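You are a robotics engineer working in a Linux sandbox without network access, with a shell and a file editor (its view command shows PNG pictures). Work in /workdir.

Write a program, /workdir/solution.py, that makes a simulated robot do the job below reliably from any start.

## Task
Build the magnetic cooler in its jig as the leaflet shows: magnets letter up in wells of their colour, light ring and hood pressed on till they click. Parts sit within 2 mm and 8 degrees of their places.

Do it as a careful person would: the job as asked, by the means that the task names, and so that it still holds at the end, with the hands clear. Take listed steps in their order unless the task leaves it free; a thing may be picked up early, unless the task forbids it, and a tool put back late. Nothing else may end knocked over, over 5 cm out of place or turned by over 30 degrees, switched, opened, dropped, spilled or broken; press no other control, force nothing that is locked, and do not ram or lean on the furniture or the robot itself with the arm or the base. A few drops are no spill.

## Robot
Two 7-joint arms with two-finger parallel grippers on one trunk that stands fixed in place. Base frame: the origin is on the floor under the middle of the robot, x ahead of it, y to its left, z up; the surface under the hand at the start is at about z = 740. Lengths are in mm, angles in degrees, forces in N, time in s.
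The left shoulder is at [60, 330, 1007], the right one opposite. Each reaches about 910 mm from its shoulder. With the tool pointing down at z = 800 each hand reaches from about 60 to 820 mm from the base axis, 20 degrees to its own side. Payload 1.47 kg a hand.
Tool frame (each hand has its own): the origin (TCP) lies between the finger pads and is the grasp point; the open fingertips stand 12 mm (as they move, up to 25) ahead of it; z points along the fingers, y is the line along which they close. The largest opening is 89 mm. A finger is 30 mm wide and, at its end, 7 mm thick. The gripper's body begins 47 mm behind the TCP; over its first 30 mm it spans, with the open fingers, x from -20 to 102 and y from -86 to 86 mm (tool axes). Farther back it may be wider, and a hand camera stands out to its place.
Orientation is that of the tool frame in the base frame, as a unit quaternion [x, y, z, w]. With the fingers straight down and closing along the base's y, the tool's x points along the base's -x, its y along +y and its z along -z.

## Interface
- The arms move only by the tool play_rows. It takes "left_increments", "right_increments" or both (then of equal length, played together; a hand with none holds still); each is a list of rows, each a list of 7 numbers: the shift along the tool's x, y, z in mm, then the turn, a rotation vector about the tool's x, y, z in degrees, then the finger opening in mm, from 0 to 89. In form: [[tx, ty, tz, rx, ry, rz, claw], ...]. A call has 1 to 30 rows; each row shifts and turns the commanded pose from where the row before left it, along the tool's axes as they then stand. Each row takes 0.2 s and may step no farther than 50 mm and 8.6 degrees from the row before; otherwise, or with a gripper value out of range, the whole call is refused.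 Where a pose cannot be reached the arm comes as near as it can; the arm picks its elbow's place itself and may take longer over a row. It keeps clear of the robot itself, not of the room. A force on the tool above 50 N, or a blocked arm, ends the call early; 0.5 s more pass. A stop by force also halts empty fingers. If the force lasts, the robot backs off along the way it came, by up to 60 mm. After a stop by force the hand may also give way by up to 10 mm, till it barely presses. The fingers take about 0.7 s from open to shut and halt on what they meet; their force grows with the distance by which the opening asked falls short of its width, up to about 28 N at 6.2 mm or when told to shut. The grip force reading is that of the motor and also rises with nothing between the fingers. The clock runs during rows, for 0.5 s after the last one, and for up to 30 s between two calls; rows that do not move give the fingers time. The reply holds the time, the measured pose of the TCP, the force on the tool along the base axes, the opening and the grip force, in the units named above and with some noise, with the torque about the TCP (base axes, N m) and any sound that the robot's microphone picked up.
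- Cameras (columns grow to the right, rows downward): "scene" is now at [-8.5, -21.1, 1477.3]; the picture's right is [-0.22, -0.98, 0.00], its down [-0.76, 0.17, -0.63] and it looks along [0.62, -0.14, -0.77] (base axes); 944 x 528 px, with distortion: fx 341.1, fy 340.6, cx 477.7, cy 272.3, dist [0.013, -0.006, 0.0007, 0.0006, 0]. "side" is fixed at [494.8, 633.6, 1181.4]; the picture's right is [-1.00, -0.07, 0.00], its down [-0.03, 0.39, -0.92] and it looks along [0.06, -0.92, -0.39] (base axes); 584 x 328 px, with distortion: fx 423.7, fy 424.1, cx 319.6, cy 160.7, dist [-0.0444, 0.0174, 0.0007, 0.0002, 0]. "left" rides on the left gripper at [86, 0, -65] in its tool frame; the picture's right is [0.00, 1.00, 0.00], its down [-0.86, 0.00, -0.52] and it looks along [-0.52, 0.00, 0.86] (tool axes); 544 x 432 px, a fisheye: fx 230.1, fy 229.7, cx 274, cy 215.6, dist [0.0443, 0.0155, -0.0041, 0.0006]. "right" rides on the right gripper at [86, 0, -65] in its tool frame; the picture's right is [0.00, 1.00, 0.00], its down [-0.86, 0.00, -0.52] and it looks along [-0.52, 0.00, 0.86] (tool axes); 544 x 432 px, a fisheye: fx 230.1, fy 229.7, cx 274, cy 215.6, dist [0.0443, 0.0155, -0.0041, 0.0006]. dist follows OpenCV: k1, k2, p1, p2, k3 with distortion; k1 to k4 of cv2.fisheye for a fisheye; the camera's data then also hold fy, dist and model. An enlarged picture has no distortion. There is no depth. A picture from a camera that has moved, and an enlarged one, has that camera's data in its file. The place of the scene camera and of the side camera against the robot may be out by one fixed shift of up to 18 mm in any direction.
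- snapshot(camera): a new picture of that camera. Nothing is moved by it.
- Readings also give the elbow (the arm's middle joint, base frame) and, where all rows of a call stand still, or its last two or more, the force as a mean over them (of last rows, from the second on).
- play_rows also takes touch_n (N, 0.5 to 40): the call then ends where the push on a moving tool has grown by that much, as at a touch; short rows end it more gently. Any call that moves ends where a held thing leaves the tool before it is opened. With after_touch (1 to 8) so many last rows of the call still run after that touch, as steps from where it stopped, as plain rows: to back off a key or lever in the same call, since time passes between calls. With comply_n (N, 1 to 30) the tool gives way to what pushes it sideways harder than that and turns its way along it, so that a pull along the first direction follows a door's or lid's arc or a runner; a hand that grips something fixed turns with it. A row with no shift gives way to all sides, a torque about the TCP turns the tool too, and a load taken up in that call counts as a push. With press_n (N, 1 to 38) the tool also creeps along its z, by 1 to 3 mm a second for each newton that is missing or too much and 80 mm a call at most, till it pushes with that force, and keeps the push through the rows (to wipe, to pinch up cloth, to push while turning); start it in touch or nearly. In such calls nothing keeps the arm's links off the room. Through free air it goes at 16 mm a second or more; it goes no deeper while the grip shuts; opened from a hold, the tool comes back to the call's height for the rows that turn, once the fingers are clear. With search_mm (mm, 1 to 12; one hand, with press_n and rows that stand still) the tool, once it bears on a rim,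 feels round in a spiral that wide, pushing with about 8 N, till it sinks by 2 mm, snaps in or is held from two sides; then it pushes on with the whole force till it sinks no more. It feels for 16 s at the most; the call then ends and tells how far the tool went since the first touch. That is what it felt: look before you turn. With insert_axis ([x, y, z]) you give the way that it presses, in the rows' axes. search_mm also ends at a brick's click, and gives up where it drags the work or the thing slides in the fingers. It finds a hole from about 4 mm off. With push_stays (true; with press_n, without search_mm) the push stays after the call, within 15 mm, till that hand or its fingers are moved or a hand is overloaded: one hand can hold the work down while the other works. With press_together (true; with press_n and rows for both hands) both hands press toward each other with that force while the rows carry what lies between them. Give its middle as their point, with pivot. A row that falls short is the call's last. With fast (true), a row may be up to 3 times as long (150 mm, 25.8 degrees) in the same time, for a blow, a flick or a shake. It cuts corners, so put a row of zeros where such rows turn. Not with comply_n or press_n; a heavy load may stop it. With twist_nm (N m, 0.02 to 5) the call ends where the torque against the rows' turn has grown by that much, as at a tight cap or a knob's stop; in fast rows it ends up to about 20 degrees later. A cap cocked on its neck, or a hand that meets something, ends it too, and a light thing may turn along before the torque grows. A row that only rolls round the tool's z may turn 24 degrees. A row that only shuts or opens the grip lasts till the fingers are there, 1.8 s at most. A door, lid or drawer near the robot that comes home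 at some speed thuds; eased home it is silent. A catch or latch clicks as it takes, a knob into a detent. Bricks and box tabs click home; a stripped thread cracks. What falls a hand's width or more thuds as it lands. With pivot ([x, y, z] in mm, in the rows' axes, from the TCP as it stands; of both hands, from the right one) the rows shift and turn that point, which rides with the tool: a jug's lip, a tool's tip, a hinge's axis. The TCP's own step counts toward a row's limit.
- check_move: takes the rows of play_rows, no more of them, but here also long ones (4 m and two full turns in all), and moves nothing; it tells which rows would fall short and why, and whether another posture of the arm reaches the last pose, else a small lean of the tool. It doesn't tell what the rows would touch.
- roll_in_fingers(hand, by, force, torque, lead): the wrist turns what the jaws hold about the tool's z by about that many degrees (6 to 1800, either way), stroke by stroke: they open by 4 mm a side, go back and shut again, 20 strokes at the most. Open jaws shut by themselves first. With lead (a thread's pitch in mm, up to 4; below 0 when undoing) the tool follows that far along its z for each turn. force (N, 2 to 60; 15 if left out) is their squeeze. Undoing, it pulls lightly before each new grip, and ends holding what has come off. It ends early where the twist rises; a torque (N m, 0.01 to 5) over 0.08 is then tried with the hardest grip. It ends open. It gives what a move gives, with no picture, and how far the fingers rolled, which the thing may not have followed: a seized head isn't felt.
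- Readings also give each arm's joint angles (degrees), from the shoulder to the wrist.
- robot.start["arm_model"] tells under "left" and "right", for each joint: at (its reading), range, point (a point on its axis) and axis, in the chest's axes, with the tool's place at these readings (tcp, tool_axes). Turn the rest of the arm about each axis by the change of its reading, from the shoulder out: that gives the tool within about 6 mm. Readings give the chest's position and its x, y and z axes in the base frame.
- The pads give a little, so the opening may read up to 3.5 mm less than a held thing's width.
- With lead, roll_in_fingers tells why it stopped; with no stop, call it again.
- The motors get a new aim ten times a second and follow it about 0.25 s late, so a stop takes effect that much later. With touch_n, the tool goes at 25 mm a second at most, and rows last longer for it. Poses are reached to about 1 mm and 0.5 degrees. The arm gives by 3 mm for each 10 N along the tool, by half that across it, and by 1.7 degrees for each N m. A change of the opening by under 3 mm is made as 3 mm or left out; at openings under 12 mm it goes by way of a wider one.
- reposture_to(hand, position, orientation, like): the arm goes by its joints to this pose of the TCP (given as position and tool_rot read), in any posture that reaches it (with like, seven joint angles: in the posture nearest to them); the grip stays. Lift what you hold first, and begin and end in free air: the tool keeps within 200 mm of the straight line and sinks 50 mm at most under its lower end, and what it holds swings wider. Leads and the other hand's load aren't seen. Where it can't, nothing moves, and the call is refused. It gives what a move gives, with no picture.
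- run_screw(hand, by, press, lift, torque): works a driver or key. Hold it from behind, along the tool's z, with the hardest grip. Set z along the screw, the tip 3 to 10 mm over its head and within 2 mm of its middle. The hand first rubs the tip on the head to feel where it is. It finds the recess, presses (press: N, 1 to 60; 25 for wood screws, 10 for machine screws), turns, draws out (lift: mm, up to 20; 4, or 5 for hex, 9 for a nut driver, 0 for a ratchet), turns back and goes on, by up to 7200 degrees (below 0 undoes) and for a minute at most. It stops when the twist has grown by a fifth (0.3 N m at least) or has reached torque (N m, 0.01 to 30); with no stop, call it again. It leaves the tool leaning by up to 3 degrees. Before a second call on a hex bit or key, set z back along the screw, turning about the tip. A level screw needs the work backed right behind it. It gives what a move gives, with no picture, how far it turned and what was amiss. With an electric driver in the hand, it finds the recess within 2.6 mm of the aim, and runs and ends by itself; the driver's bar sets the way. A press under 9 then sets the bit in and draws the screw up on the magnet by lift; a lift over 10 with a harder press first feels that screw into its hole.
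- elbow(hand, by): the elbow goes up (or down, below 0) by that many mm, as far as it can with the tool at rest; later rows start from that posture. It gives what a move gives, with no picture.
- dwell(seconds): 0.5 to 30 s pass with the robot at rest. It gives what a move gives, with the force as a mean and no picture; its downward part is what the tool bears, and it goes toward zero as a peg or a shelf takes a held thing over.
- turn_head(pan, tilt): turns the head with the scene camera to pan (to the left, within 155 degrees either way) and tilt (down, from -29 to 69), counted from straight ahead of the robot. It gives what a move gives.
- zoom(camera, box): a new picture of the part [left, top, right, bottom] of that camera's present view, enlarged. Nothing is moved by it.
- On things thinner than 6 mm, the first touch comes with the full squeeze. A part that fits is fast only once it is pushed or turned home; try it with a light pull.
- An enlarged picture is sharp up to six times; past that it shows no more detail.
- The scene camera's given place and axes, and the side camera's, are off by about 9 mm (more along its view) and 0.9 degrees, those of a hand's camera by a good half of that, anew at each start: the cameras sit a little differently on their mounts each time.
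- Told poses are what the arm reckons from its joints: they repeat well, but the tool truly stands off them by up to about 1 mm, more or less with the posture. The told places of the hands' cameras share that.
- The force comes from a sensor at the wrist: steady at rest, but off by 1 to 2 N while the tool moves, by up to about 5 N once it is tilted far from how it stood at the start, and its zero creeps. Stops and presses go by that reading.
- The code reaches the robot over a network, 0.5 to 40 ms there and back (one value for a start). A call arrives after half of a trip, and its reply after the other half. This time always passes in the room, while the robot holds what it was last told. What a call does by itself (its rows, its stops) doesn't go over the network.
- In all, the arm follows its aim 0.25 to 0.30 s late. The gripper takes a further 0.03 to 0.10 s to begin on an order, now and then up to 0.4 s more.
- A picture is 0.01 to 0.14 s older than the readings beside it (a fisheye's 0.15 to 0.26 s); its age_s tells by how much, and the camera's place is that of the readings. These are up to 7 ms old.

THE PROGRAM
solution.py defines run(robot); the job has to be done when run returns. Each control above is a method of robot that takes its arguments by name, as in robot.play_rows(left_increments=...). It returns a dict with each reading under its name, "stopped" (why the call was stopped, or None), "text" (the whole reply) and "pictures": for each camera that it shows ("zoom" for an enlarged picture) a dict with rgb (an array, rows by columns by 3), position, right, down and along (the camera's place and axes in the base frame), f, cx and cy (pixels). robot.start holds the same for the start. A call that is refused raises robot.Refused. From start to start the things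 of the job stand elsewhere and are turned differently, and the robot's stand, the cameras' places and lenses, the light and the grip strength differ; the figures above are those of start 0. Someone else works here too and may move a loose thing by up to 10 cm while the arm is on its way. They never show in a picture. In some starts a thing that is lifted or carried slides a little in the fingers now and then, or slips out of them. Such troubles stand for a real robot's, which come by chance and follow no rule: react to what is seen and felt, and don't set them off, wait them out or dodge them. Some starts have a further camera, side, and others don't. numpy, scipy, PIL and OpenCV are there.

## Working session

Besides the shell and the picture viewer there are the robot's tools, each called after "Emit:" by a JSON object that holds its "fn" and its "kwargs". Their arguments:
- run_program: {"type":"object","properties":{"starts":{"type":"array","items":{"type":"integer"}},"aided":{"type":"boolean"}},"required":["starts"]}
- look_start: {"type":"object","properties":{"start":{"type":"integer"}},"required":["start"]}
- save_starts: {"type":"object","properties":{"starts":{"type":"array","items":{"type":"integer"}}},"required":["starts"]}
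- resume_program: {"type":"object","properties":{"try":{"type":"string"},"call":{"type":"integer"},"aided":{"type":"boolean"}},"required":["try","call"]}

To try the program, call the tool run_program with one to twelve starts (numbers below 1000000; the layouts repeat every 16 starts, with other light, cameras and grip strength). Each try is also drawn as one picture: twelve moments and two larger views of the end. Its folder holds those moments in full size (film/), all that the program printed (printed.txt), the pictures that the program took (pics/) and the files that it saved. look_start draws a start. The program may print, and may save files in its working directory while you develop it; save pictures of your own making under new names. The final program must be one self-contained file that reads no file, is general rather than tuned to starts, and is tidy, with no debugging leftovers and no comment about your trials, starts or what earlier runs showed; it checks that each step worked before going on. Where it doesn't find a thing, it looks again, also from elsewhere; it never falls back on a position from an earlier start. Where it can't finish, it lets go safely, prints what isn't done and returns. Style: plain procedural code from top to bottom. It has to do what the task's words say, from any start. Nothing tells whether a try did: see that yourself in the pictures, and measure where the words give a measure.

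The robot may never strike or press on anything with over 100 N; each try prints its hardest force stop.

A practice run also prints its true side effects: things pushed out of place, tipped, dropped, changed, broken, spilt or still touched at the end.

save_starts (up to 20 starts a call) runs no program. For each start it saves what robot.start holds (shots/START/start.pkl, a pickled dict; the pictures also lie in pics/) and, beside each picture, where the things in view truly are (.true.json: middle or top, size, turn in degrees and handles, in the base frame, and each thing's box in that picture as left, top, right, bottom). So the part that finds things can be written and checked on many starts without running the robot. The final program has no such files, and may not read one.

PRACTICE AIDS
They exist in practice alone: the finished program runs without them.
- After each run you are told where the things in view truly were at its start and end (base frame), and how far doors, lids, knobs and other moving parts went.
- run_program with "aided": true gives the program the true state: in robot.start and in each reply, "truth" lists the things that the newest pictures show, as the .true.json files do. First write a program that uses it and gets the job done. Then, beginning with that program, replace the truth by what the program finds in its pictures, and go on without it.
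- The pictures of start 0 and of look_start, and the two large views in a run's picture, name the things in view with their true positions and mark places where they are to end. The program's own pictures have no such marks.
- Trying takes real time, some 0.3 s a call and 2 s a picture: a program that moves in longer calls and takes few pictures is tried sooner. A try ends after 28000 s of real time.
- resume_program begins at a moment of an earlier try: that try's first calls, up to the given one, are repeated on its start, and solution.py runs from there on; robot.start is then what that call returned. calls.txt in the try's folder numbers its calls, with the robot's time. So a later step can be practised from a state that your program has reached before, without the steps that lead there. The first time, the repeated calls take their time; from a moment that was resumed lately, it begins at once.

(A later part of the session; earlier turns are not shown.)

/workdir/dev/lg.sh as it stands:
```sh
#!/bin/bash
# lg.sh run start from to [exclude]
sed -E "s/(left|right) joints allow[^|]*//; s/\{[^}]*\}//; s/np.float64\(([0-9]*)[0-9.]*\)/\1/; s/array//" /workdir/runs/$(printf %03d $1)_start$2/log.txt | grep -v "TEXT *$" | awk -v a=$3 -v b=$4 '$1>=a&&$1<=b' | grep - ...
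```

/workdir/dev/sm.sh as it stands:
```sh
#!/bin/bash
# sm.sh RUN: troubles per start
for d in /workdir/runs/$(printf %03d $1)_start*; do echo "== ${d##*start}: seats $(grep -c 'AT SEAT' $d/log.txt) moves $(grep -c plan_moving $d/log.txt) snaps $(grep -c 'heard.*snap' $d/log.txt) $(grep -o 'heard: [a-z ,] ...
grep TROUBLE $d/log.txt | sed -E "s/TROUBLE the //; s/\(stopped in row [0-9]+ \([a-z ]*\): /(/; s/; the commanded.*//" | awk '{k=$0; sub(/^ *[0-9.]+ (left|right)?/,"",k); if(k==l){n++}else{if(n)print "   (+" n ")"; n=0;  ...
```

Emit:
{"fn": "run_program", "kwargs": {"starts": [2000,2005,2014,2001,2003,3008,3013,3022,3017,3018,3019,3021]}}

```text
start 2000: the program ran to its end; ended at 1136 s after 709 calls; force stops 0; side effects: none; picture: runs/044_start2000/film.png
truly, at the start (base frame, mm): disc magnet middle [718.0, 15.0, 757.0], turned 57.0 degrees; disc magnet middle [571.0, -189.0, 757.0], turned -19.0 degrees; disc magnet middle [663.0, -263.0, 757.0], turned -176.0 degrees; disc magnet middle [568.0, 135.0, 746.0], turned 0.0 degrees; disc magnet middle [682.0, 45.0, 757.0], turned 138.0 degrees; disc magnet middle [526.0, -149.0, 757.0], turned -109.0 degrees; copper block middle [647.0, 138.0, 752.0], turned 143.0 degrees; cooling tile middle [655.0, -50.0, 762.0], turned -90.0 degrees; heat sink middle [680.0, -476.0, 762.0], turned -9.0 degrees; ring fan middle [722.0, -168.0, 756.0], turned 161.0 degrees; light ring middle [466.0, -120.0, 758.0], turned -14.0 degrees; grille hood middle [412.0, -288.0, 763.0], turned 150.0 degrees; cooler pallet middle [585.0, -180.0, 752.0], turned -90.0 degrees; cooler shell middle [625.0, -180.0, 764.0], turned -90.0 degrees; green-sealed box middle [698.0, 285.0, 807.0], turned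 -90.0 degrees; red-sealed box middle [756.0, 283.0, 807.0], turned -90.0 degrees
truly, at the end (base frame, mm): disc magnet middle [609.0, -171.0, 769.0], turned 13.0 degrees; disc magnet middle [610.0, -190.0, 769.0], turned -2.0 degrees; disc magnet middle [627.0, -198.0, 769.0], turned -175.0 degrees; disc magnet middle [643.0, -189.0, 769.0], turned 73.0 degrees; disc magnet middle [642.0, -169.0, 769.0], turned 67.0 degrees; disc magnet middle [625.0, -160.0, 769.0], turned 127.0 degrees; copper block middle [626.0, -180.0, 770.0], turned 92.0 degrees; cooling tile middle [626.0, -179.0, 776.0], turned -88.0 degrees; heat sink middle [627.0, -179.0, 786.0], turned 2.0 degrees; ring fan middle [627.0, -179.0, 793.0], turned 164.0 degrees; light ring middle [626.0, -180.0, 770.0], turned -27.0 degrees; grille hood middle [626.0, -180.0, 786.0], turned 93.0 degrees; green-sealed box middle [698.0, 285.0, 807.0], turned -90.0 degrees; export carton back bottom flap middle [696.0, 535.0, 751.0], turned to 0.0 degrees (shut 90.0, open 0.0); export carton right bottom flap middle [700.0, 505.0, 744.0], turned to -0.0 degrees (shut 90.0, open 0.0); red-sealed box middle [756.0, 283.0, 807.0], turned -90.0 degrees
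truly, parts that move: export carton back bottom flap turns from 90 (shut) to 0 (open) degrees: 0 at the start, 0 to 0 on the way, 0 at the end; export carton right bottom flap turns from 90 (shut) to 0 (open) degrees: -0 at the start, -0 to -0 on the way, -0 at the end
The cooler is built.

start 2005: the program ran to its end; ended at 1143 s after 781 calls; force stops 0; side effects: none; picture: runs/044_start2005/film.png
truly, at the start (base frame, mm): disc magnet middle [468.0, 223.0, 745.0], turned -74.0 degrees; disc magnet middle [480.0, 190.0, 757.0], turned 45.0 degrees; disc magnet middle [532.0, -81.0, 757.0], turned -18.0 degrees; disc magnet middle [662.0, 256.0, 757.0], turned -172.0 degrees; disc magnet middle [563.0, -32.0, 757.0], turned 84.0 degrees; disc magnet middle [662.0, 308.0, 757.0], turned -139.0 degrees; copper block middle [514.0, 93.0, 758.0], turned -75.0 degrees; cooling tile middle [705.0, 150.0, 762.0], turned -90.0 degrees; heat sink middle [739.0, -233.0, 762.0], turned 115.0 degrees; ring fan middle [726.0, -149.0, 756.0], turned -132.0 degrees; light ring middle [614.0, -288.0, 758.0], turned -127.0 degrees; grille hood middle [780.0, 79.0, 766.0], turned -102.0 degrees; cooler pallet middle [635.0, 20.0, 752.0], turned -90.0 degrees; cooler shell middle [675.0, 20.0, 764.0], turned -90.0 degrees
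truly, at the end (base frame, mm): disc magnet middle [676.0, 1.0, 769.0], turned -87.0 degrees; disc magnet middle [675.0, 40.0, 769.0], turned 42.0 degrees; disc magnet middle [659.0, 30.0, 769.0], turned 11.0 degrees; disc magnet middle [692.0, 11.0, 769.0], turned 121.0 degrees; disc magnet middle [692.0, 30.0, 769.0], turned 95.0 degrees; disc magnet middle [659.0, 10.0, 769.0], turned -154.0 degrees; copper block middle [675.0, 20.0, 770.0], turned -89.0 degrees; cooling tile middle [675.0, 20.0, 776.0], turned -89.0 degrees; heat sink middle [676.0, 20.0, 786.0], turned 92.0 degrees; ring fan middle [676.0, 21.0, 793.0], turned -116.0 degrees; light ring middle [675.0, 20.0, 770.0], turned -111.0 degrees; grille hood middle [675.0, 20.0, 786.0], turned -148.0 degrees; green-sealed box middle [748.0, 485.0, 807.0], turned -90.0 degrees; red-sealed box middle [806.0, 483.0, 807.0], turned -90.0 degrees
The cooler is built.

start 2014: the program ran to its end; ended at 1082 s after 764 calls; force stops 0; side effects: none; picture: runs/044_start2014/film.png
truly, at the start (base frame, mm): disc magnet middle [298.0, 78.0, 745.0], turned -127.0 degrees; disc magnet middle [613.0, 130.0, 757.0], turned -79.0 degrees; disc magnet middle [340.0, 155.0, 757.0], turned 62.0 degrees; disc magnet middle [382.0, -156.0, 757.0], turned 144.0 degrees; disc magnet middle [359.0, 32.0, 757.0], turned -61.0 degrees; disc magnet middle [370.0, 223.0, 757.0], turned 62.0 degrees; copper block middle [438.0, -60.0, 758.0], turned 164.0 degrees; cooling tile middle [555.0, 50.0, 762.0], turned -90.0 degrees; heat sink middle [599.0, -325.0, 762.0], turned -145.0 degrees; ring fan middle [328.0, -268.0, 756.0], turned -32.0 degrees; light ring middle [501.0, -388.0, 758.0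], turned 54.0 degrees; grille hood middle [591.0, -170.0, 766.0], turned -127.0 degrees; cooler shell middle [525.0, -80.0, 764.0], turned -90.0 degrees; cooler pallet middle [485.0, -80.0, 752.0], turned -90.0 degrees; green-sealed box middle [598.0, 385.0, 807.0], turned -90.0 degrees; red-sealed box middle [656.0, 383.0, 807.0], turned -90.0 degrees
truly, at the end (base frame, mm): disc magnet middle [543.0, -70.0, 769.0], turned 175.0 degrees; disc magnet middle [526.0, -61.0, 769.0], turned -49.0 degrees; disc magnet middle [509.0, -70.0, 769.0], turned 33.0 degrees; disc magnet middle [510.0, -89.0, 769.0], turned 54.0 degrees; disc magnet middle [526.0, -98.0, 769.0], turned -96.0 degrees; disc magnet middle [543.0, -89.0, 769.0], turned 61.0 degrees; copper block middle [526.0, -79.0, 770.0], turned 91.0 degrees; cooling tile middle [526.0, -79.0, 776.0], turned -89.0 degrees; heat sink middle [527.0, -80.0, 786.0], turned -179.0 degrees; ring fan middle [527.0, -80.0, 793.0], turned -18.0 degrees; light ring middle [526.0, -79.0, 770.0], turned 84.0 degrees; grille hood middle [526.0, -79.0, 786.0], turned -90.0 degrees; green-sealed box middle [598.0, 385.0, 807.0], turned -90.0 degrees; red-sealed box middle [656.0, 383.0, 807.0], turned -90.0 degrees; blue-sealed box middle [714.0, 385.0, 807.0], turned -90.0 degrees; export carton right bottom flap middle [600.0, 605.0, 744.0], turned to -0.0 degrees (shut 90.0, open 0.0)
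truly, parts that move: export carton right bottom flap turns from 90 (shut) to 0 (open) degrees: -0 at the start, -0 to -0 on the way, -0 at the end
The cooler is built.

start 2001: the program ran to its end; ended at 1420 s after 920 calls; force stops 0; side effects: none; picture: runs/044_start2001/film.png
truly, at the start (base frame, mm): disc magnet middle [522.0, -202.0, 757.0], turned -94.0 degrees; disc magnet middle [547.0, -65.0, 757.0], turned 125.0 degrees; disc magnet middle [636.0, -177.0, 757.0], turned 68.0 degrees; disc magnet middle [470.0, -100.0, 757.0], turned -57.0 degrees; disc magnet middle [426.0, 29.0, 757.0], turned -80.0 degrees; disc magnet middle [616.0, 56.0, 757.0], turned -129.0 degrees; copper block middle [381.0, 121.0, 759.0], turned 132.0 degrees; cooling tile middle [555.0, 0.0, 762.0], turned -90.0 degrees; heat sink middle [448.0, -292.0, 762.0], turned -35.0 degrees; ring fan middle [404.0, -371.0, 756.0], turned -126.0 degrees; light ring middle [365.0, -222.0, 758.0], turned -103.0 degrees; grille hood middle [606.0, -363.0, 766.0], turned -102.0 degrees; cooler pallet middle [485.0, -130.0, 752.0], turned -90.0 degrees; cooler shell middle [525.0, -130.0, 764.0], turned -90.0 degrees; green-sealed box middle [598.0, 335.0, 807.0], turned -90.0 degrees
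truly, at the end (base frame, mm): disc magnet middle [509.0, -121.0, 769.0], turned -77.0 degrees; disc magnet middle [525.0, -111.0, 769.0], turned 111.0 degrees; disc magnet middle [527.0, -149.0, 769.0], turned 67.0 degrees; disc magnet middle [510.0, -140.0, 769.0], turned -26.0 degrees; disc magnet middle [542.0, -120.0, 769.0], turned -127.0 degrees; disc magnet middle [542.0, -139.0, 769.0], turned 96.0 degrees; copper block middle [526.0, -130.0, 770.0], turned 1.0 degrees; cooling tile middle [526.0, -131.0, 776.0], turned -179.0 degrees; heat sink middle [526.0, -131.0, 786.0], turned 1.0 degrees; ring fan middle [526.0, -131.0, 793.0], turned -94.0 degrees; light ring middle [526.0, -130.0, 770.0], turned -116.0 degrees; grille hood middle [526.0, -130.0, 786.0], turned 91.0 degrees; green-sealed box middle [598.0, 335.0, 807.0], turned -90.0 degrees; red-sealed box middle [656.0, 333.0, 807.0], turned -90.0 degrees; export carton right bottom flap middle [600.0, 555.0, 744.0], turned to -0.0 degrees (shut 90.0, open 0.0); export carton back bottom flap middle [596.0, 585.0, 751.0], turned to 0.0 degrees (shut 90.0, open 0.0)
truly, parts that move: export carton right bottom flap turns from 90 (shut) to 0 (open) degrees: -0 at the start, -0 to -0 on the way, -0 at the end; export carton back bottom flap turns from 90 (shut) to 0 (open) degrees: 0 at the start, 0 to 0 on the way, 0 at the end
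The cooler is built.

start 2003: the program ran to its end; ended at 1060 s after 686 calls; force stops 0; side effects: none; picture: runs/044_start2003/film.png
truly, at the start (base frame, mm): disc magnet middle [488.0, -145.0, 757.0], turned 117.0 degrees; disc magnet middle [584.0, 136.0, 757.0], turned 36.0 degrees; disc magnet middle [702.0, 15.0, 745.0], turned -67.0 degrees; disc magnet middle [541.0, -186.0, 757.0], turned 133.0 degrees; disc magnet middle [592.0, -60.0, 757.0], turned 49.0 degrees; disc magnet middle [639.0, 104.0, 757.0], turned 50.0 degrees; copper block middle [526.0, 23.0, 759.0], turned 84.0 degrees; cooling tile middle [605.0, 0.0, 762.0], turned -90.0 degrees; heat sink middle [665.0, -159.0, 762.0], turned 13.0 degrees; ring fan middle [663.0, -61.0, 756.0], turned -23.0 degrees; light ring middle [472.0, -214.0, 758.0], turned -5.0 degrees; grille hood middle [367.0, -258.0, 764.0], turned 75.0 degrees; cooler pallet middle [535.0, -130.0, 752.0], turned -90.0 degrees; cooler shell middle [575.0, -130.0, 764.0], turned -90.0 degrees; green-sealed box middle [648.0, 335.0, 807.0], turned -90.0 degrees; red-sealed box middle [706.0, 333.0, 807.0], turned -90.0 degrees
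truly, at the end (base frame, mm): disc magnet middle [593.0, -120.0, 769.0], turned 116.0 degrees; disc magnet middle [593.0, -139.0, 769.0], turned 66.0 degrees; disc magnet middle [576.0, -148.0, 769.0], turned -12.0 degrees; disc magnet middle [560.0, -139.0, 769.0], turned 71.0 degrees; disc magnet middle [560.0, -120.0, 769.0], turned 55.0 degrees; disc magnet middle [576.0, -110.0, 769.0], turned 68.0 degrees; copper block middle [576.0, -129.0, 770.0], turned 0.0 degrees; cooling tile middle [576.0, -129.0, 776.0], turned -90.0 degrees; heat sink middle [577.0, -129.0, 786.0], turned 0.0 degrees; ring fan middle [577.0, -129.0, 793.0], turned -23.0 degrees; light ring middle [576.0, -129.0, 770.0], turned -5.0 degrees; grille hood middle [576.0, -129.0, 786.0], turned 30.0 degrees; green-sealed box middle [648.0, 335.0, 807.0], turned -90.0 degrees; export carton right bottom flap middle [650.0, 555.0, 744.0], turned to -0.0 degrees (shut 90.0, open 0.0); red-sealed box middle [706.0, 333.0, 807.0], turned -90.0 degrees; export carton back bottom flap middle [646.0, 585.0, 751.0], turned to 0.0 degrees (shut 90.0, open 0.0)
truly, parts that move: export carton right bottom flap turns from 90 (shut) to 0 (open) degrees: -0 at the start, -0 to -0 on the way, -0 at the end; export carton back bottom flap turns from 90 (shut) to 0 (open) degrees: 0 at the start, 0 to 0 on the way, 0 at the end
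The cooler is built.

start 3008: the program ran to its end; ended at 1145 s after 691 calls; force stops 0; side effects: none; picture: runs/044_start3008/film.png
truly, at the start (base frame, mm): disc magnet middle [718.0, 15.0, 757.0], turned 57.0 degrees; disc magnet middle [571.0, -189.0, 757.0], turned -19.0 degrees; disc magnet middle [663.0, -263.0, 757.0], turned -176.0 degrees; disc magnet middle [568.0, 135.0, 746.0], turned 0.0 degrees; disc magnet middle [682.0, 45.0, 757.0], turned 138.0 degrees; disc magnet middle [526.0, -149.0, 757.0], turned -109.0 degrees; copper block middle [647.0, 138.0, 752.0], turned 143.0 degrees; cooling tile middle [655.0, -50.0, 762.0], turned -90.0 degrees; heat sink middle [680.0, -476.0, 762.0], turned -9.0 degrees; ring fan middle [722.0, -168.0, 756.0], turned 161.0 degrees; light ring middle [466.0, -120.0, 758.0], turned -14.0 degrees; grille hood middle [412.0, -288.0, 763.0], turned 150.0 degrees; cooler pallet middle [585.0, -180.0, 752.0], turned -90.0 degrees; cooler shell middle [625.0, -180.0, 764.0], turned -90.0 degrees
truly, at the end (base frame, mm): disc magnet middle [610.0, -170.0, 769.0], turned 13.0 degrees; disc magnet middle [610.0, -189.0, 769.0], turned -5.0 degrees; disc magnet middle [626.0, -198.0, 769.0], turned -178.0 degrees; disc magnet middle [643.0, -189.0, 769.0], turned 63.0 degrees; disc magnet middle [642.0, -170.0, 769.0], turned 171.0 degrees; disc magnet middle [626.0, -160.0, 769.0], turned 112.0 degrees; copper block middle [626.0, -179.0, 770.0], turned 90.0 degrees; cooling tile middle [626.0, -179.0, 776.0], turned -90.0 degrees; heat sink middle [626.0, -180.0, 786.0], turned 0.0 degrees; ring fan middle [627.0, -179.0, 793.0], turned 162.0 degrees; light ring middle [626.0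, -179.0, 770.0], turned -28.0 degrees; grille hood middle [626.0, -179.0, 786.0], turned 91.0 degrees; green-sealed box middle [698.0, 285.0, 807.0], turned -90.0 degrees; export carton back bottom flap middle [696.0, 535.0, 751.0], turned to 0.0 degrees (shut 90.0, open 0.0); export carton right bottom flap middle [700.0, 505.0, 744.0], turned to -0.0 degrees (shut 90.0, open 0.0); red-sealed box middle [756.0, 283.0, 807.0], turned -90.0 degrees
truly, parts that move: export carton back bottom flap turns from 90 (shut) to 0 (open) degrees: 0 at the start, 0 to 0 on the way, 0 at the end; export carton right bottom flap turns from 90 (shut) to 0 (open) degrees: -0 at the start, -0 to -0 on the way, -0 at the end
The cooler is built.

start 3013: the program ran to its end; ended at 993 s after 664 calls; force stops 0; side effects: none; picture: runs/044_start3013/film.png
truly, at the start (base frame, mm): disc magnet middle [468.0, 223.0, 745.0], turned -74.0 degrees; disc magnet middle [480.0, 190.0, 757.0], turned 45.0 degrees; disc magnet middle [532.0, -81.0, 757.0], turned -18.0 degrees; disc magnet middle [662.0, 256.0, 757.0], turned -172.0 degrees; disc magnet middle [563.0, -32.0, 757.0], turned 84.0 degrees; disc magnet middle [662.0, 308.0, 757.0], turned -139.0 degrees; copper block middle [514.0, 93.0, 758.0], turned -75.0 degrees; cooling tile middle [705.0, 150.0, 762.0], turned -90.0 degrees; heat sink middle [739.0, -233.0, 762.0], turned 115.0 degrees; ring fan middle [726.0, -149.0, 756.0], turned -132.0 degrees; light ring middle [614.0, -288.0, 758.0], turned -127.0 degrees; grille hood middle [780.0, 79.0, 766.0], turned -102.0 degrees; cooler pallet middle [635.0, 20.0, 752.0], turned -90.0 degrees; cooler shell middle [675.0, 20.0, 764.0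], turned -90.0 degrees; green-sealed box middle [748.0, 485.0, 807.0], turned -90.0 degrees
truly, at the end (base frame, mm): disc magnet middle [676.0, 1.0, 769.0], turned -89.0 degrees; disc magnet middle [676.0, 38.0, 769.0], turned -105.0 degrees; disc magnet middle [659.0, 29.0, 769.0], turned 11.0 degrees; disc magnet middle [659.0, 10.0, 769.0], turned -157.0 degrees; disc magnet middle [692.0, 29.0, 769.0], turned 96.0 degrees; disc magnet middle [692.0, 10.0, 769.0], turned -124.0 degrees; copper block middle [676.0, 20.0, 770.0], turned -90.0 degrees; cooling tile middle [676.0, 20.0, 776.0], turned -90.0 degrees; heat sink middle [676.0, 20.0, 786.0], turned 90.0 degrees; ring fan middle [676.0, 20.0, 793.0], turned -113.0 degrees; light ring middle [676.0, 20.0, 770.0], turned -116.0 degrees; grille hood middle [676.0, 20.0, 786.0], turned -151.0 degrees; green-sealed box middle [748.0, 485.0, 807.0], turned -90.0 degrees; red-sealed box middle [806.0, 483.0, 807.0], turned -90.0 degrees
The cooler is built.

start 3022: the program ran to its end; ended at 1041 s after 716 calls; force stops 0; side effects: none; picture: runs/044_start3022/film.png
truly, at the start (base frame, mm): disc magnet middle [298.0, 78.0, 745.0], turned -127.0 degrees; disc magnet middle [613.0, 130.0, 757.0], turned -79.0 degrees; disc magnet middle [340.0, 155.0, 757.0], turned 62.0 degrees; disc magnet middle [382.0, -156.0, 757.0], turned 144.0 degrees; disc magnet middle [359.0, 32.0, 757.0], turned -61.0 degrees; disc magnet middle [370.0, 223.0, 757.0], turned 62.0 degrees; copper block middle [438.0, -60.0, 758.0], turned 164.0 degrees; cooling tile middle [555.0, 50.0, 762.0], turned -90.0 degrees; heat sink middle [599.0, -325.0, 762.0], turned -145.0 degrees; ring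 fan middle [328.0, -268.0, 756.0], turned -32.0 degrees; light ring middle [501.0, -388.0, 758.0], turned 54.0 degrees; grille hood middle [591.0, -170.0, 766.0], turned -127.0 degrees; cooler shell middle [525.0, -80.0, 764.0], turned -90.0 degrees; cooler pallet middle [485.0, -80.0, 752.0], turned -90.0 degrees
truly, at the end (base frame, mm): disc magnet middle [509.0, -70.0, 769.0], turned -137.0 degrees; disc magnet middle [526.0, -61.0, 769.0], turned -48.0 degrees; disc magnet middle [543.0, -70.0, 769.0], turned 32.0 degrees; disc magnet middle [510.0, -90.0, 769.0], turned 58.0 degrees; disc magnet middle [526.0, -99.0, 769.0], turned -91.0 degrees; disc magnet middle [543.0, -89.0, 769.0], turned 45.0 degrees; copper block middle [526.0, -80.0, 770.0], turned 91.0 degrees; cooling tile middle [526.0, -80.0, 776.0], turned -89.0 degrees; heat sink middle [526.0, -80.0, 786.0], turned -179.0 degrees; ring fan middle [527.0, -80.0, 793.0], turned -16.0 degrees; light ring middle [526.0, -80.0, 770.0], turned 85.0 degrees; grille hood middle [526.0, -80.0, 786.0], turned -90.0 degrees; green-sealed box middle [598.0, 385.0, 807.0], turned -90.0 degrees; red-sealed box middle [656.0, 383.0, 807.0], turned -90.0 degrees; blue-sealed box middle [714.0, 385.0, 807.0], turned -90.0 degrees; export carton right bottom flap middle [600.0, 605.0, 744.0], turned to -0.0 degrees (shut 90.0, open 0.0)
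truly, parts that move: export carton right bottom flap turns from 90 (shut) to 0 (open) degrees: -0 at the start, -0 to -0 on the way, -0 at the end
The cooler is built.

start 3017: the program ran to its end; ended at 1529 s after 966 calls; force stops 0; side effects: none; picture: runs/044_start3017/film.png
truly, at the start (base frame, mm): disc magnet middle [568.0, 317.0, 757.0], turned 142.0 degrees; disc magnet middle [467.0, 7.0, 745.0], turned 10.0 degrees; disc magnet middle [682.0, 301.0, 757.0], turned -16.0 degrees; disc magnet middle [467.0, 143.0, 746.0], turned -90.0 degrees; disc magnet middle [777.0, 44.0, 757.0], turned 111.0 degrees; disc magnet middle [536.0, -145.0, 757.0], turned -27.0 degrees; copper block middle [603.0, 158.0, 759.0], turned 128.0 degrees; cooling tile middle [705.0, 150.0, 762.0], turned -90.0 degrees; heat sink middle [537.0, -303.0, 757.0], turned 37.0 degrees; ring fan middle [586.0, -23.0, 756.0], turned 119.0 degrees; light ring middle [558.0, 93.0, 758.0], turned -99.0 degrees; grille hood middle [710.0, -169.0, 766.0], turned 66.0 degrees; cooler pallet middle [635.0, 20.0, 752.0], turned -90.0 degrees; cooler shell middle [675.0, 20.0, 764.0], turned -90.0 degrees
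truly, at the end (base frame, mm): disc magnet middle [660.0, 30.0, 769.0], turned -103.0 degrees; disc magnet middle [659.0, 11.0, 769.0], turned 39.0 degrees; disc magnet middle [676.0, 1.0, 769.0], turned -50.0 degrees; disc magnet middle [692.0, 10.0, 769.0], turned 139.0 degrees; disc magnet middle [693.0, 29.0, 769.0], turned -132.0 degrees; disc magnet middle [676.0, 39.0, 769.0], turned -148.0 degrees; copper block middle [676.0, 20.0, 770.0], turned 89.0 degrees; cooling tile middle [676.0, 20.0, 776.0], turned -91.0 degrees; heat sink middle [676.0, 21.0, 786.0], turned 0.0 degrees; ring fan middle [676.0, 21.0, 793.0], turned 134.0 degrees; light ring middle [676.0, 20.0, 770.0], turned -100.0 degrees; grille hood middle [676.0, 20.0, 786.0], turned 88.0 degrees; green-sealed box middle [748.0, 485.0, 807.0], turned -90.0 degrees; red-sealed box middle [806.0, 483.0, 807.0], turned -90.0 degrees
The cooler is built.

start 3018: the program ran to its end; ended at 1198 s after 809 calls; force stops 0; side effects: none; picture: runs/044_start3018/film.png
truly, at the start (base frame, mm): disc magnet middle [361.0, 90.0, 757.0], turned 27.0 degrees; disc magnet middle [356.0, -26.0, 757.0], turned -59.0 degrees; disc magnet middle [490.0, 74.0, 757.0], turned -147.0 degrees; disc magnet middle [376.0, 43.0, 757.0], turned 47.0 degrees; disc magnet middle [641.0, -43.0, 757.0], turned -81.0 degrees; disc magnet middle [317.0, -124.0, 746.0], turned -90.0 degrees; copper block middle [565.0, -242.0, 758.0], turned -167.0 degrees; cooling tile middle [555.0, -50.0, 762.0], turned -90.0 degrees; heat sink middle [469.0, -358.0, 762.0], turned 76.0 degrees; ring fan middle [586.0, -366.0, 756.0], turned -168.0 degrees; light ring middle [407.0, -108.0, 758.0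], turned -174.0 degrees; grille hood middle [342.0, -205.0, 766.0], turned -102.0 degrees; cooler pallet middle [485.0, -180.0, 752.0], turned -90.0 degrees; cooler shell middle [525.0, -180.0, 764.0], turned -90.0 degrees; green-sealed box middle [598.0, 285.0, 807.0], turned -90.0 degrees
truly, at the end (base frame, mm): disc magnet middle [526.0, -198.0, 769.0], turned -33.0 degrees; disc magnet middle [526.0, -161.0, 769.0], turned 150.0 degrees; disc magnet middle [543.0, -170.0, 769.0], turned -179.0 degrees; disc magnet middle [543.0, -189.0, 769.0], turned -89.0 degrees; disc magnet middle [509.0, -170.0, 769.0], turned -96.0 degrees; disc magnet middle [509.0, -189.0, 769.0], turned 72.0 degrees; copper block middle [526.0, -180.0, 770.0], turned -180.0 degrees; cooling tile middle [526.0, -180.0, 776.0], turned -90.0 degrees; heat sink middle [527.0, -180.0, 786.0], turned 0.0 degrees; ring fan middle [527.0, -180.0, 793.0], turned -152.0 degrees; light ring middle [526.0, -180.0, 770.0], turned 172.0 degrees; grille hood middle [526.0, -180.0, 786.0], turned -90.0 degrees; green-sealed box middle [598.0, 285.0, 807.0], turned -90.0 degrees; export carton back bottom flap middle [596.0, 535.0, 751.0], turned to 0.0 degrees (shut 90.0, open 0.0); export carton right bottom flap middle [600.0, 505.0, 744.0], turned to -0.0 degrees (shut 90.0, open 0.0); red-sealed box middle [656.0, 283.0, 807.0], turned -90.0 degrees
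truly, parts that move: export carton back bottom flap turns from 90 (shut) to 0 (open) degrees: 0 at the start, 0 to 0 on the way, 0 at the end; export carton right bottom flap turns from 90 (shut) to 0 (open) degrees: -0 at the start, -0 to -0 on the way, -0 at the end
The cooler is built.

start 3019: the program ran to its end; ended at 1101 s after 736 calls; force stops 0; side effects: none; picture: runs/044_start3019/film.png
truly, at the start (base frame, mm): disc magnet middle [522.0, 210.0, 757.0], turned -104.0 degrees; disc magnet middle [710.0, 175.0, 757.0], turned 159.0 degrees; disc magnet middle [561.0, 251.0, 757.0], turned -105.0 degrees; disc magnet middle [567.0, -91.0, 757.0], turned -7.0 degrees; disc magnet middle [604.0, -78.0, 757.0], turned 2.0 degrees; disc magnet middle [462.0, 276.0, 757.0], turned -36.0 degrees; copper block middle [419.0, 123.0, 749.0], turned 90.0 degrees; cooling tile middle [655.0, 150.0, 762.0], turned -90.0 degrees; heat sink middle [726.0, -90.0, 762.0], turned 134.0 degrees; ring fan middle [441.0, 54.0, 756.0], turned 23.0 degrees; light ring middle [731.0, -177.0, 758.0], turned -4.0 degrees; grille hood middle [589.0, -173.0, 766.0], turned 38.0 degrees; cooler pallet middle [585.0, 20.0, 752.0], turned -90.0 degrees; cooler shell middle [625.0, 20.0, 764.0], turned -90.0 degrees
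truly, at the end (base frame, mm): disc magnet middle [610.0, 30.0, 769.0], turned -101.0 degrees; disc magnet middle [609.0, 11.0, 769.0], turned -81.0 degrees; disc magnet middle [626.0, 1.0, 769.0], turned -116.0 degrees; disc magnet middle [626.0, 39.0, 769.0], turned 58.0 degrees; disc magnet middle [642.0, 30.0, 769.0], turned 20.0 degrees; disc magnet middle [643.0, 11.0, 769.0], turned -124.0 degrees; copper block middle [626.0, 20.0, 770.0], turned 180.0 degrees; cooling tile middle [626.0, 20.0, 776.0], turned -90.0 degrees; heat sink middle [626.0, 20.0, 786.0], turned 90.0 degrees; ring fan middle [626.0, 20.0, 793.0], turned 8.0 degrees; light ring middle [626.0, 20.0, 770.0], turned 11.0 degrees; grille hood middle [626.0, 20.0, 786.0], turned 29.0 degrees; green-sealed box middle [698.0, 485.0, 807.0], turned -90.0 degrees; red-sealed box middle [756.0, 483.0, 807.0], turned -90.0 degrees; blue-sealed box middle [814.0, 485.0, 807.0], turned -90.0 degrees; ribbed foam stand middle [785.0, 485.0, 757.0], turned -90.0 degrees
The cooler is built.

start 3021: the program ran to its end; ended at 1081 s after 717 calls; force stops 0; side effects: none; picture: runs/044_start3021/film.png
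truly, at the start (base frame, mm): disc magnet middle [624.0, -209.0, 757.0], turned 62.0 degrees; disc magnet middle [614.0, 60.0, 757.0], turned 36.0 degrees; disc magnet middle [480.0, -158.0, 757.0], turned 174.0 degrees; disc magnet middle [582.0, 153.0, 757.0], turned 133.0 degrees; disc magnet middle [540.0, 169.0, 757.0], turned 41.0 degrees; disc magnet middle [720.0, -67.0, 757.0], turned 170.0 degrees; copper block middle [699.0, -108.0, 758.0], turned -9.0 degrees; cooling tile middle [655.0, 0.0, 762.0], turned -90.0 degrees; heat sink middle [412.0, -278.0, 757.0], turned -118.0 degrees; ring fan middle [717.0, -263.0, 756.0], turned -19.0 degrees; light ring middle [626.0, -301.0, 758.0], turned -106.0 degrees; grille hood middle [478.0, -376.0, 766.0], turned -63.0 degrees; cooler pallet middle [585.0, -130.0, 752.0], turned -90.0 degrees; cooler shell middle [625.0, -130.0, 764.0], turned -90.0 degrees; green-sealed box middle [698.0, 335.0, 807.0], turned -90.0 degrees; red-sealed box middle [756.0, 333.0, 807.0], turned -90.0 degrees
truly, at the end (base frame, mm): disc magnet middle [626.0, -148.0, 769.0], turned 61.0 degrees; disc magnet middle [626.0, -111.0, 769.0], turned -100.0 degrees; disc magnet middle [610.0, -120.0, 769.0], turned 164.0 degrees; disc magnet middle [643.0, -140.0, 769.0], turned 111.0 degrees; disc magnet middle [643.0, -120.0, 769.0], turned 11.0 degrees; disc magnet middle [609.0, -139.0, 769.0], turned 125.0 degrees; copper block middle [626.0, -130.0, 770.0], turned -90.0 degrees; cooling tile middle [626.0, -130.0, 776.0], turned -90.0 degrees; heat sink middle [626.0, -130.0, 786.0], turned -90.0 degrees; ring fan middle [626.0, -130.0, 793.0], turned -4.0 degrees; light ring middle [626.0, -130.0, 770.0], turned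 -92.0 degrees; grille hood middle [626.0, -130.0, 786.0], turned -31.0 degrees; green-sealed box middle [698.0, 335.0, 807.0], turned -90.0 degrees; export carton right bottom flap middle [700.0, 555.0, 744.0], turned to -0.0 degrees (shut 90.0, open 0.0); export carton back bottom flap middle [696.0, 585.0, 751.0], turned to 0.0 degrees (shut 90.0, open 0.0); red-sealed box middle [756.0, 333.0, 807.0], turned -90.0 degrees
truly, parts that move: export carton right bottom flap turns from 90 (shut) to 0 (open) degrees: -0 at the start, -0 to -0 on the way, -0 at the end; export carton back bottom flap turns from 90 (shut) to 0 (open) degrees: 0 at the start, 0 to 0 on the way, 0 at the end
The cooler is built.
```

```bash
cd /workdir/dev && bash sm.sh 44; grep -h ' bias ' ../runs/044*/log.txt | sed 's/wells.*yaw/yaw/'; grep -h ' white ' ../runs/044*/log.txt | awk '{print $3,$4}' | sort | head -3
```

```text
== 2000: seats 14 moves 4 snaps 2 
== 2001: seats 19 moves 1 snaps 2 
 603.5 right arm didn't get to its goal (the held thing left the tool
 640.0 copper block wasn't where it was last seen
1269.3 grille hood has slid in the fingers
   (+1)
== 2003: seats 15 moves 0 snaps 2 
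== 2005: seats 14 moves 1 snaps 2 
 322.7 blue magnet wasn't where it was last seen
 821.3 right arm didn't get to its goal (the held thing left the tool
== 2014: seats 15 moves 2 snaps 2 
== 3008: seats 14 moves 4 snaps 2 
== 3013: seats 14 moves 1 snaps 2 
== 3017: seats 20 moves 6 snaps 2 
 338.7 red magnet is no longer there
 370.6 red magnet wasn't where it was last seen
 411.8 left arm didn't get to its goal (the held thing left the tool
 441.6 red magnet is no longer there
   (+2)
 540.2 fingers didn't get round the red magnet
 625.8 red magnet wasn't where it was last seen
== 3018: seats 14 moves 1 snaps 2 
 674.5 right arm didn't get to its goal (the held thing left the tool
 722.5 cooling tile wasn't where it was last seen
== 3019: seats 14 moves 1 snaps 2 
== 3021: seats 14 moves 1 snaps 2 
 182.9 right arm didn't get to its goal (the held thing left the tool
 215.8 red magnet wasn't where it was last seen
== 3022: seats 14 moves 2 snaps 2 
  88.9 bias [-0.04 -0.2  -1.22] yaw 0.0 0.85
  89.9 bias [0.59 0.11 0.4 ] yaw -0.05 0.87
  88.8 bias [-0.49 -0.2  -0.21] yaw 0.02 0.74
  90.1 bias [-0.57  0.02 -0.56] yaw 0.02 0.82
  85.3 bias [-1.55  0.25 -1.52] yaw 0.31 0.72
  93.2 bias [-0.01 -0.39 -0.67] yaw 0.04 0.82
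  88.0 bias [ 0.17  0.45 -0.49] yaw 0.16 0.88
  92.4 bias [-0.12  1.08  0.28] yaw 0.07 0.88
  91.0 bias [-0.31 -0.6  -0.04] yaw 0.05 0.86
  89.5 bias [0.26 0.27 1.04] yaw 0.02 0.82
  89.6 bias [0.31 1.3  1.  ] yaw 0.02 0.8
  87.1 bias [-0.9  -0.05 -0.73] yaw -0.06 0.83
[0.78 0.8
[0.82 0.88]
[0.84 0.87]
```

```bash
cd /workdir/dev && bash lg.sh 44 2001 1225 1380 | grep -v ' found ' | head -50; echo; bash lg.sh 44 3017 300 700 | grep -v ' found \|colour\|marked' | head -70
```

```text
1238.5 feel_in [-0.06 -0.06] True -0.06 [-0.9 0.3 4. ] 43.5
1238.5 insert ring fan 0 [0.26 0.24 -0.06 0.22 0.12 0.16] 
1245.2 inspect right ring fan [0.11 0.95 0.95] [526.74 -130.97 792.69] 0.0 
1245.2 colour 1.12
1245.2 assembly 0.49 [0.98 -0.13 0.43 -0.12]
1245.2 AT SEAT ring fan [0.74 -1.18 -0.33 0.04 -0.05 1.17] 0
1251.5 inspect right grille hood [0.22 0.77 0.86 0.86] [606.48 -362.38 766.06] 0.0 
1254.2 pick right grille hood 0.8 [-0.26 0.09 0.02 -0.11 0.04 -0.01] [-0. 0. 15.93] (108, ([-0.03, -0.02, 0. ]))
1261.1 closed 60.0 16.4 [-0.5 0.9 0.8]
1269.3 held 0.22 [1.7 -0.78 -0.49 0.06 1.84 -1.06] 60.0
1269.3 TROUBLE the grille hood has slid in the fingers
1290.5 inspect right grille hood [0.16 0.86 0.86 0.86] [425.06 -218.88 766.4 ] 0.0 
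1293.8 pick right grille hood 0.8 [0.14 -0.42 0.1 -0.02 0.02 -0. ] [-0. 0. 15.93] (163, ([-0., -0., 0.]))
1301.0 closed 59.3 16.3 [-0.4 0.8 0.6]
1307.7 held 0.18 [0.97 -0.38 -0.51 -0.4 1.5 0.61] 59.3
1307.7 TROUBLE the grille hood has slid in the fingers
1331.1 inspect left grille hood [0.08 0.82 0.82 0.82] [425.28 -219.41 766.15] 0.0 
1335.5 pick left grille hood 0.75 [-0.24 -0.11 0.03 -0.04 0.01 0.05] [0. 0. 15.93] (176, ([0.01, 0.01, -0. ]))
1344.5 closed 60.0 17.0 [-0.5 -0.2 -1. ]
1351.8 held 0.72 [-0.2 -0.16 -0.25 0.1 -0.02 4.29] 59.7
1351.8 assembly 0.57 [0.79 0.13 0.19 -0.47]
1365.6 feel_in [1.35 1.35] True 1.35 [-0.4 0.3 4.1] 59.7
1365.6 insert grille hood 0 [0.08 -0.13 1.35 0.13 -0.01 -0.14] 
1375.7 inspect left grille hood [0.15 0.77 0.77 0.77] [525.44 -130.21 787.65] 0.0 
1375.7 assembly 0.47 [1.05 -0.33 -0.44 2.93]
1375.7 AT SEAT grille hood [-0.62 -0.22 1.79 0.04 -0.05 -2.9 ] 0

 300.5 pressed [0.03 0.16 -0.44] [0.1 -0.2 1.2]
 307.8 inspect left red magnet [0.34 0.53 0.55 0.55 0.54] [676.14 1.73 768.87] 0.0 
 307.8 assembly 0.69 [0.62 0.09 -0.05 0.07]
 307.8 AT SEAT red magnet [0.27 -0.3 0.17 0.01 0.05 0.35] 0
 307.8 fitted red magnet 0.6 [0.44 0.01 0.29] 0.37
 332.3 inspect left red magnet [0.4 0.76 0.77] [568.14 317.47 757.35] 0.0 
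 338.7 pick left red magnet 0.02 [-2.46 -0.98 0.01 0. 0. -0. ] [0. 0. 24.92] (211, ([-0., -0., 0.]))
 338.7 TROUBLE the red magnet is no longer there
 348.7 inspect left red magnet [64.57 0.06 0.04 0.2 ] [566.66 328.28 760.67] 64.57 
 370.6 TROUBLE the red magnet wasn't where it was last seen
 398.1 inspect left red magnet [0.08 0.83 0.83] [637. 274.23 756.78] 0.0 
 400.7 pick left red magnet 0.77 [-0.09 0.16 0.03 -0.01 0.02 -0. ] [-0. -0. 24.92] (185, ([-0.05, 0.03, 0. ]))
 404.5 closed 11.9 17.2 [0.5 -0.1 0.3]
 411.8 TEXT stopped in row 4 (left hand): the held thing left the tool; the commanded pose is now the measured one
 411.8 TROUBLE the left arm didn't get to its goal (stopped in row 4 (left hand): the held thing left the tool; the commanded pose is now the measured one)
 419.5 inspect left red magnet [66.64 0.36 0.37 0.41] [660.04 30.33 771.98] 66.64 
 419.5 assembly 0.64 [1.05 0.02 0.24 0.03]
 419.5 AT SEAT red magnet [0.39 0.1 2.92 72.79 -78.11 2.61] 0
 419.5 plan_moving 176.0 [-9. 0. 22.62] 12 4 20 (71, ([-2.26, 2.28, 0. ])) 90.0
 441.6 pick left red magnet 0.13 [-0.44 -0.65 0. -0.01 0. 0.05] [-9. 0. 22.62] (71, ([-2.25, 2.28, 0. ]))
 441.6 TROUBLE the red magnet is no longer there
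 449.1 inspect left red magnet [38.78 0.35 0.38 0.44] [659.77 30.56 770.65] 38.78 
 449.1 assembly 0.63 [1.03 0.4 0.41 0.03]
 449.1 AT SEAT red magnet [-0.04 -0.26 1.52 19.43 -33.52 -0.19] 0
 472.9 pick left red magnet 0.09 [-0.37 0.78 0. 0. 0. 0.01] [12.5 0. 24.92] (72, ([19.36, -33.6 , 0. ]))
 472.9 TROUBLE the red magnet is no longer there
 480.8 inspect left red magnet [52.11 0.4 0.4 0.45] [659.68 30.64 772.1 ] 52.11 
 480.8 assembly 0.63 [1.12 0.38 0.28 -0.01]
 480.8 AT SEAT red magnet [-0.23 -0.17 3.09 28.83 -43.37 3.04] 0
 480.8 plan_moving 45.69 [9. 0. 22.62] 12 4 -30 (242, ([1.22, -1.73, 0. ])) 20.0
 507.9 pick left red magnet 0.2 [1.65 1.39 -0. -0.01 0.01 0.03] [9. 0. 22.62] (242, ([1.25, -1.74, 0. ]))
 507.9 TROUBLE the red magnet is no longer there
 517.0 inspect left red magnet [46.29 0.11 0.38 0.43] [660.29 30.53 769.52] 46.29 
 517.0 assembly 0.64 [0.97 0.11 0.28 0.03]
 517.0 AT SEAT red magnet [0.54 0. 0.51 41.61 20.35 2.07] 0
 517.0 plan_moving 56.45 [9. 0. 22.62] 12 4 10 (143, ([5.6 , 2.86, -0. ])) 30.0
 538.0 pick left red magnet 0.43 [-0.21 -0.39 -0. -0.01 -0.01 -0.03] [9. 0. 22.62] (143, ([5.59, 2.87, -0. ]))
 540.2 TROUBLE the fingers didn't get round the red magnet
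 553.3 inspect right red magnet [32.69 0.39 0.29 0.43] [660.21 30.26 768.5 ] 32.69 
 553.3 assembly 0.63 [1.02 0.4 0.31 -0.15]
 553.3 AT SEAT red magnet [0.38 -0.6 -0.54 -16.2 -28.34 -4.46] 0
 584.4 feel_in [0.96 0.96 0.36 0.36] True 0.16 [-1.1 -1.4 7.7] 5.6
 587.7 pressed [-1.62 0.71 0.96] [-0.1 0.2 1.5]
 597.5 inspect right red magnet [11.54 0.18 0.38 0.38] [661.18 31.36 773.15] 11.54 
 625.8 TROUBLE the red magnet wasn't where it was last seen
 649.1 inspect left red magnet [89.88 0.26 0.25 0.7 ] [641.82 35.97 770.23] 89.88 
 671.7 plan_moving 92.18 [-12. -0. 19.66] 14 4 65 (24, ([0.04, 0.11, -0. ])) 28.9
 675.9 pick left red magnet 0.77 [-0.37 -0.25 -0.02 -0.01 -0.02 0.06] [-12. -0. 19.66] (24, ([0.03, 0.09, -0. ]))
 682.9 closed 11.6 18.0 [0.2 0. 1.2]
```

```bash
cd /workdir/dev && cat > k.py <<'E'
"""k.py RUN START FROM TO [RUN START FROM TO ...]: sheet of peeks"""
import sys,glob,cv2,numpy as np
A=list(map(int,sys.argv[1:]));ims=[]
for run,start,a,b in zip(*[iter(A)]*4):
    ims+=[cv2.resize(cv2.imread(f),(250,250),interpolation=cv2.INTER_AREA) for f in sorted(glob.glob(f'/workdir/runs/{run:03d}_start{start}/k*.jpg')) if a<=int(f.split('/')[-1][1:5])<=b]
ims=ims[:30]
while len(ims)%6: ims.append(ims[0]*0)
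cv2.imwrite('/tmp/a.png',np.vstack([np.hstack(ims[i:i+6]) for i in range(0,len(ims),6)]))
E
python3 k.py 44 2001 1250 1310 44 3017 425 545
```

```text
(no output)
```

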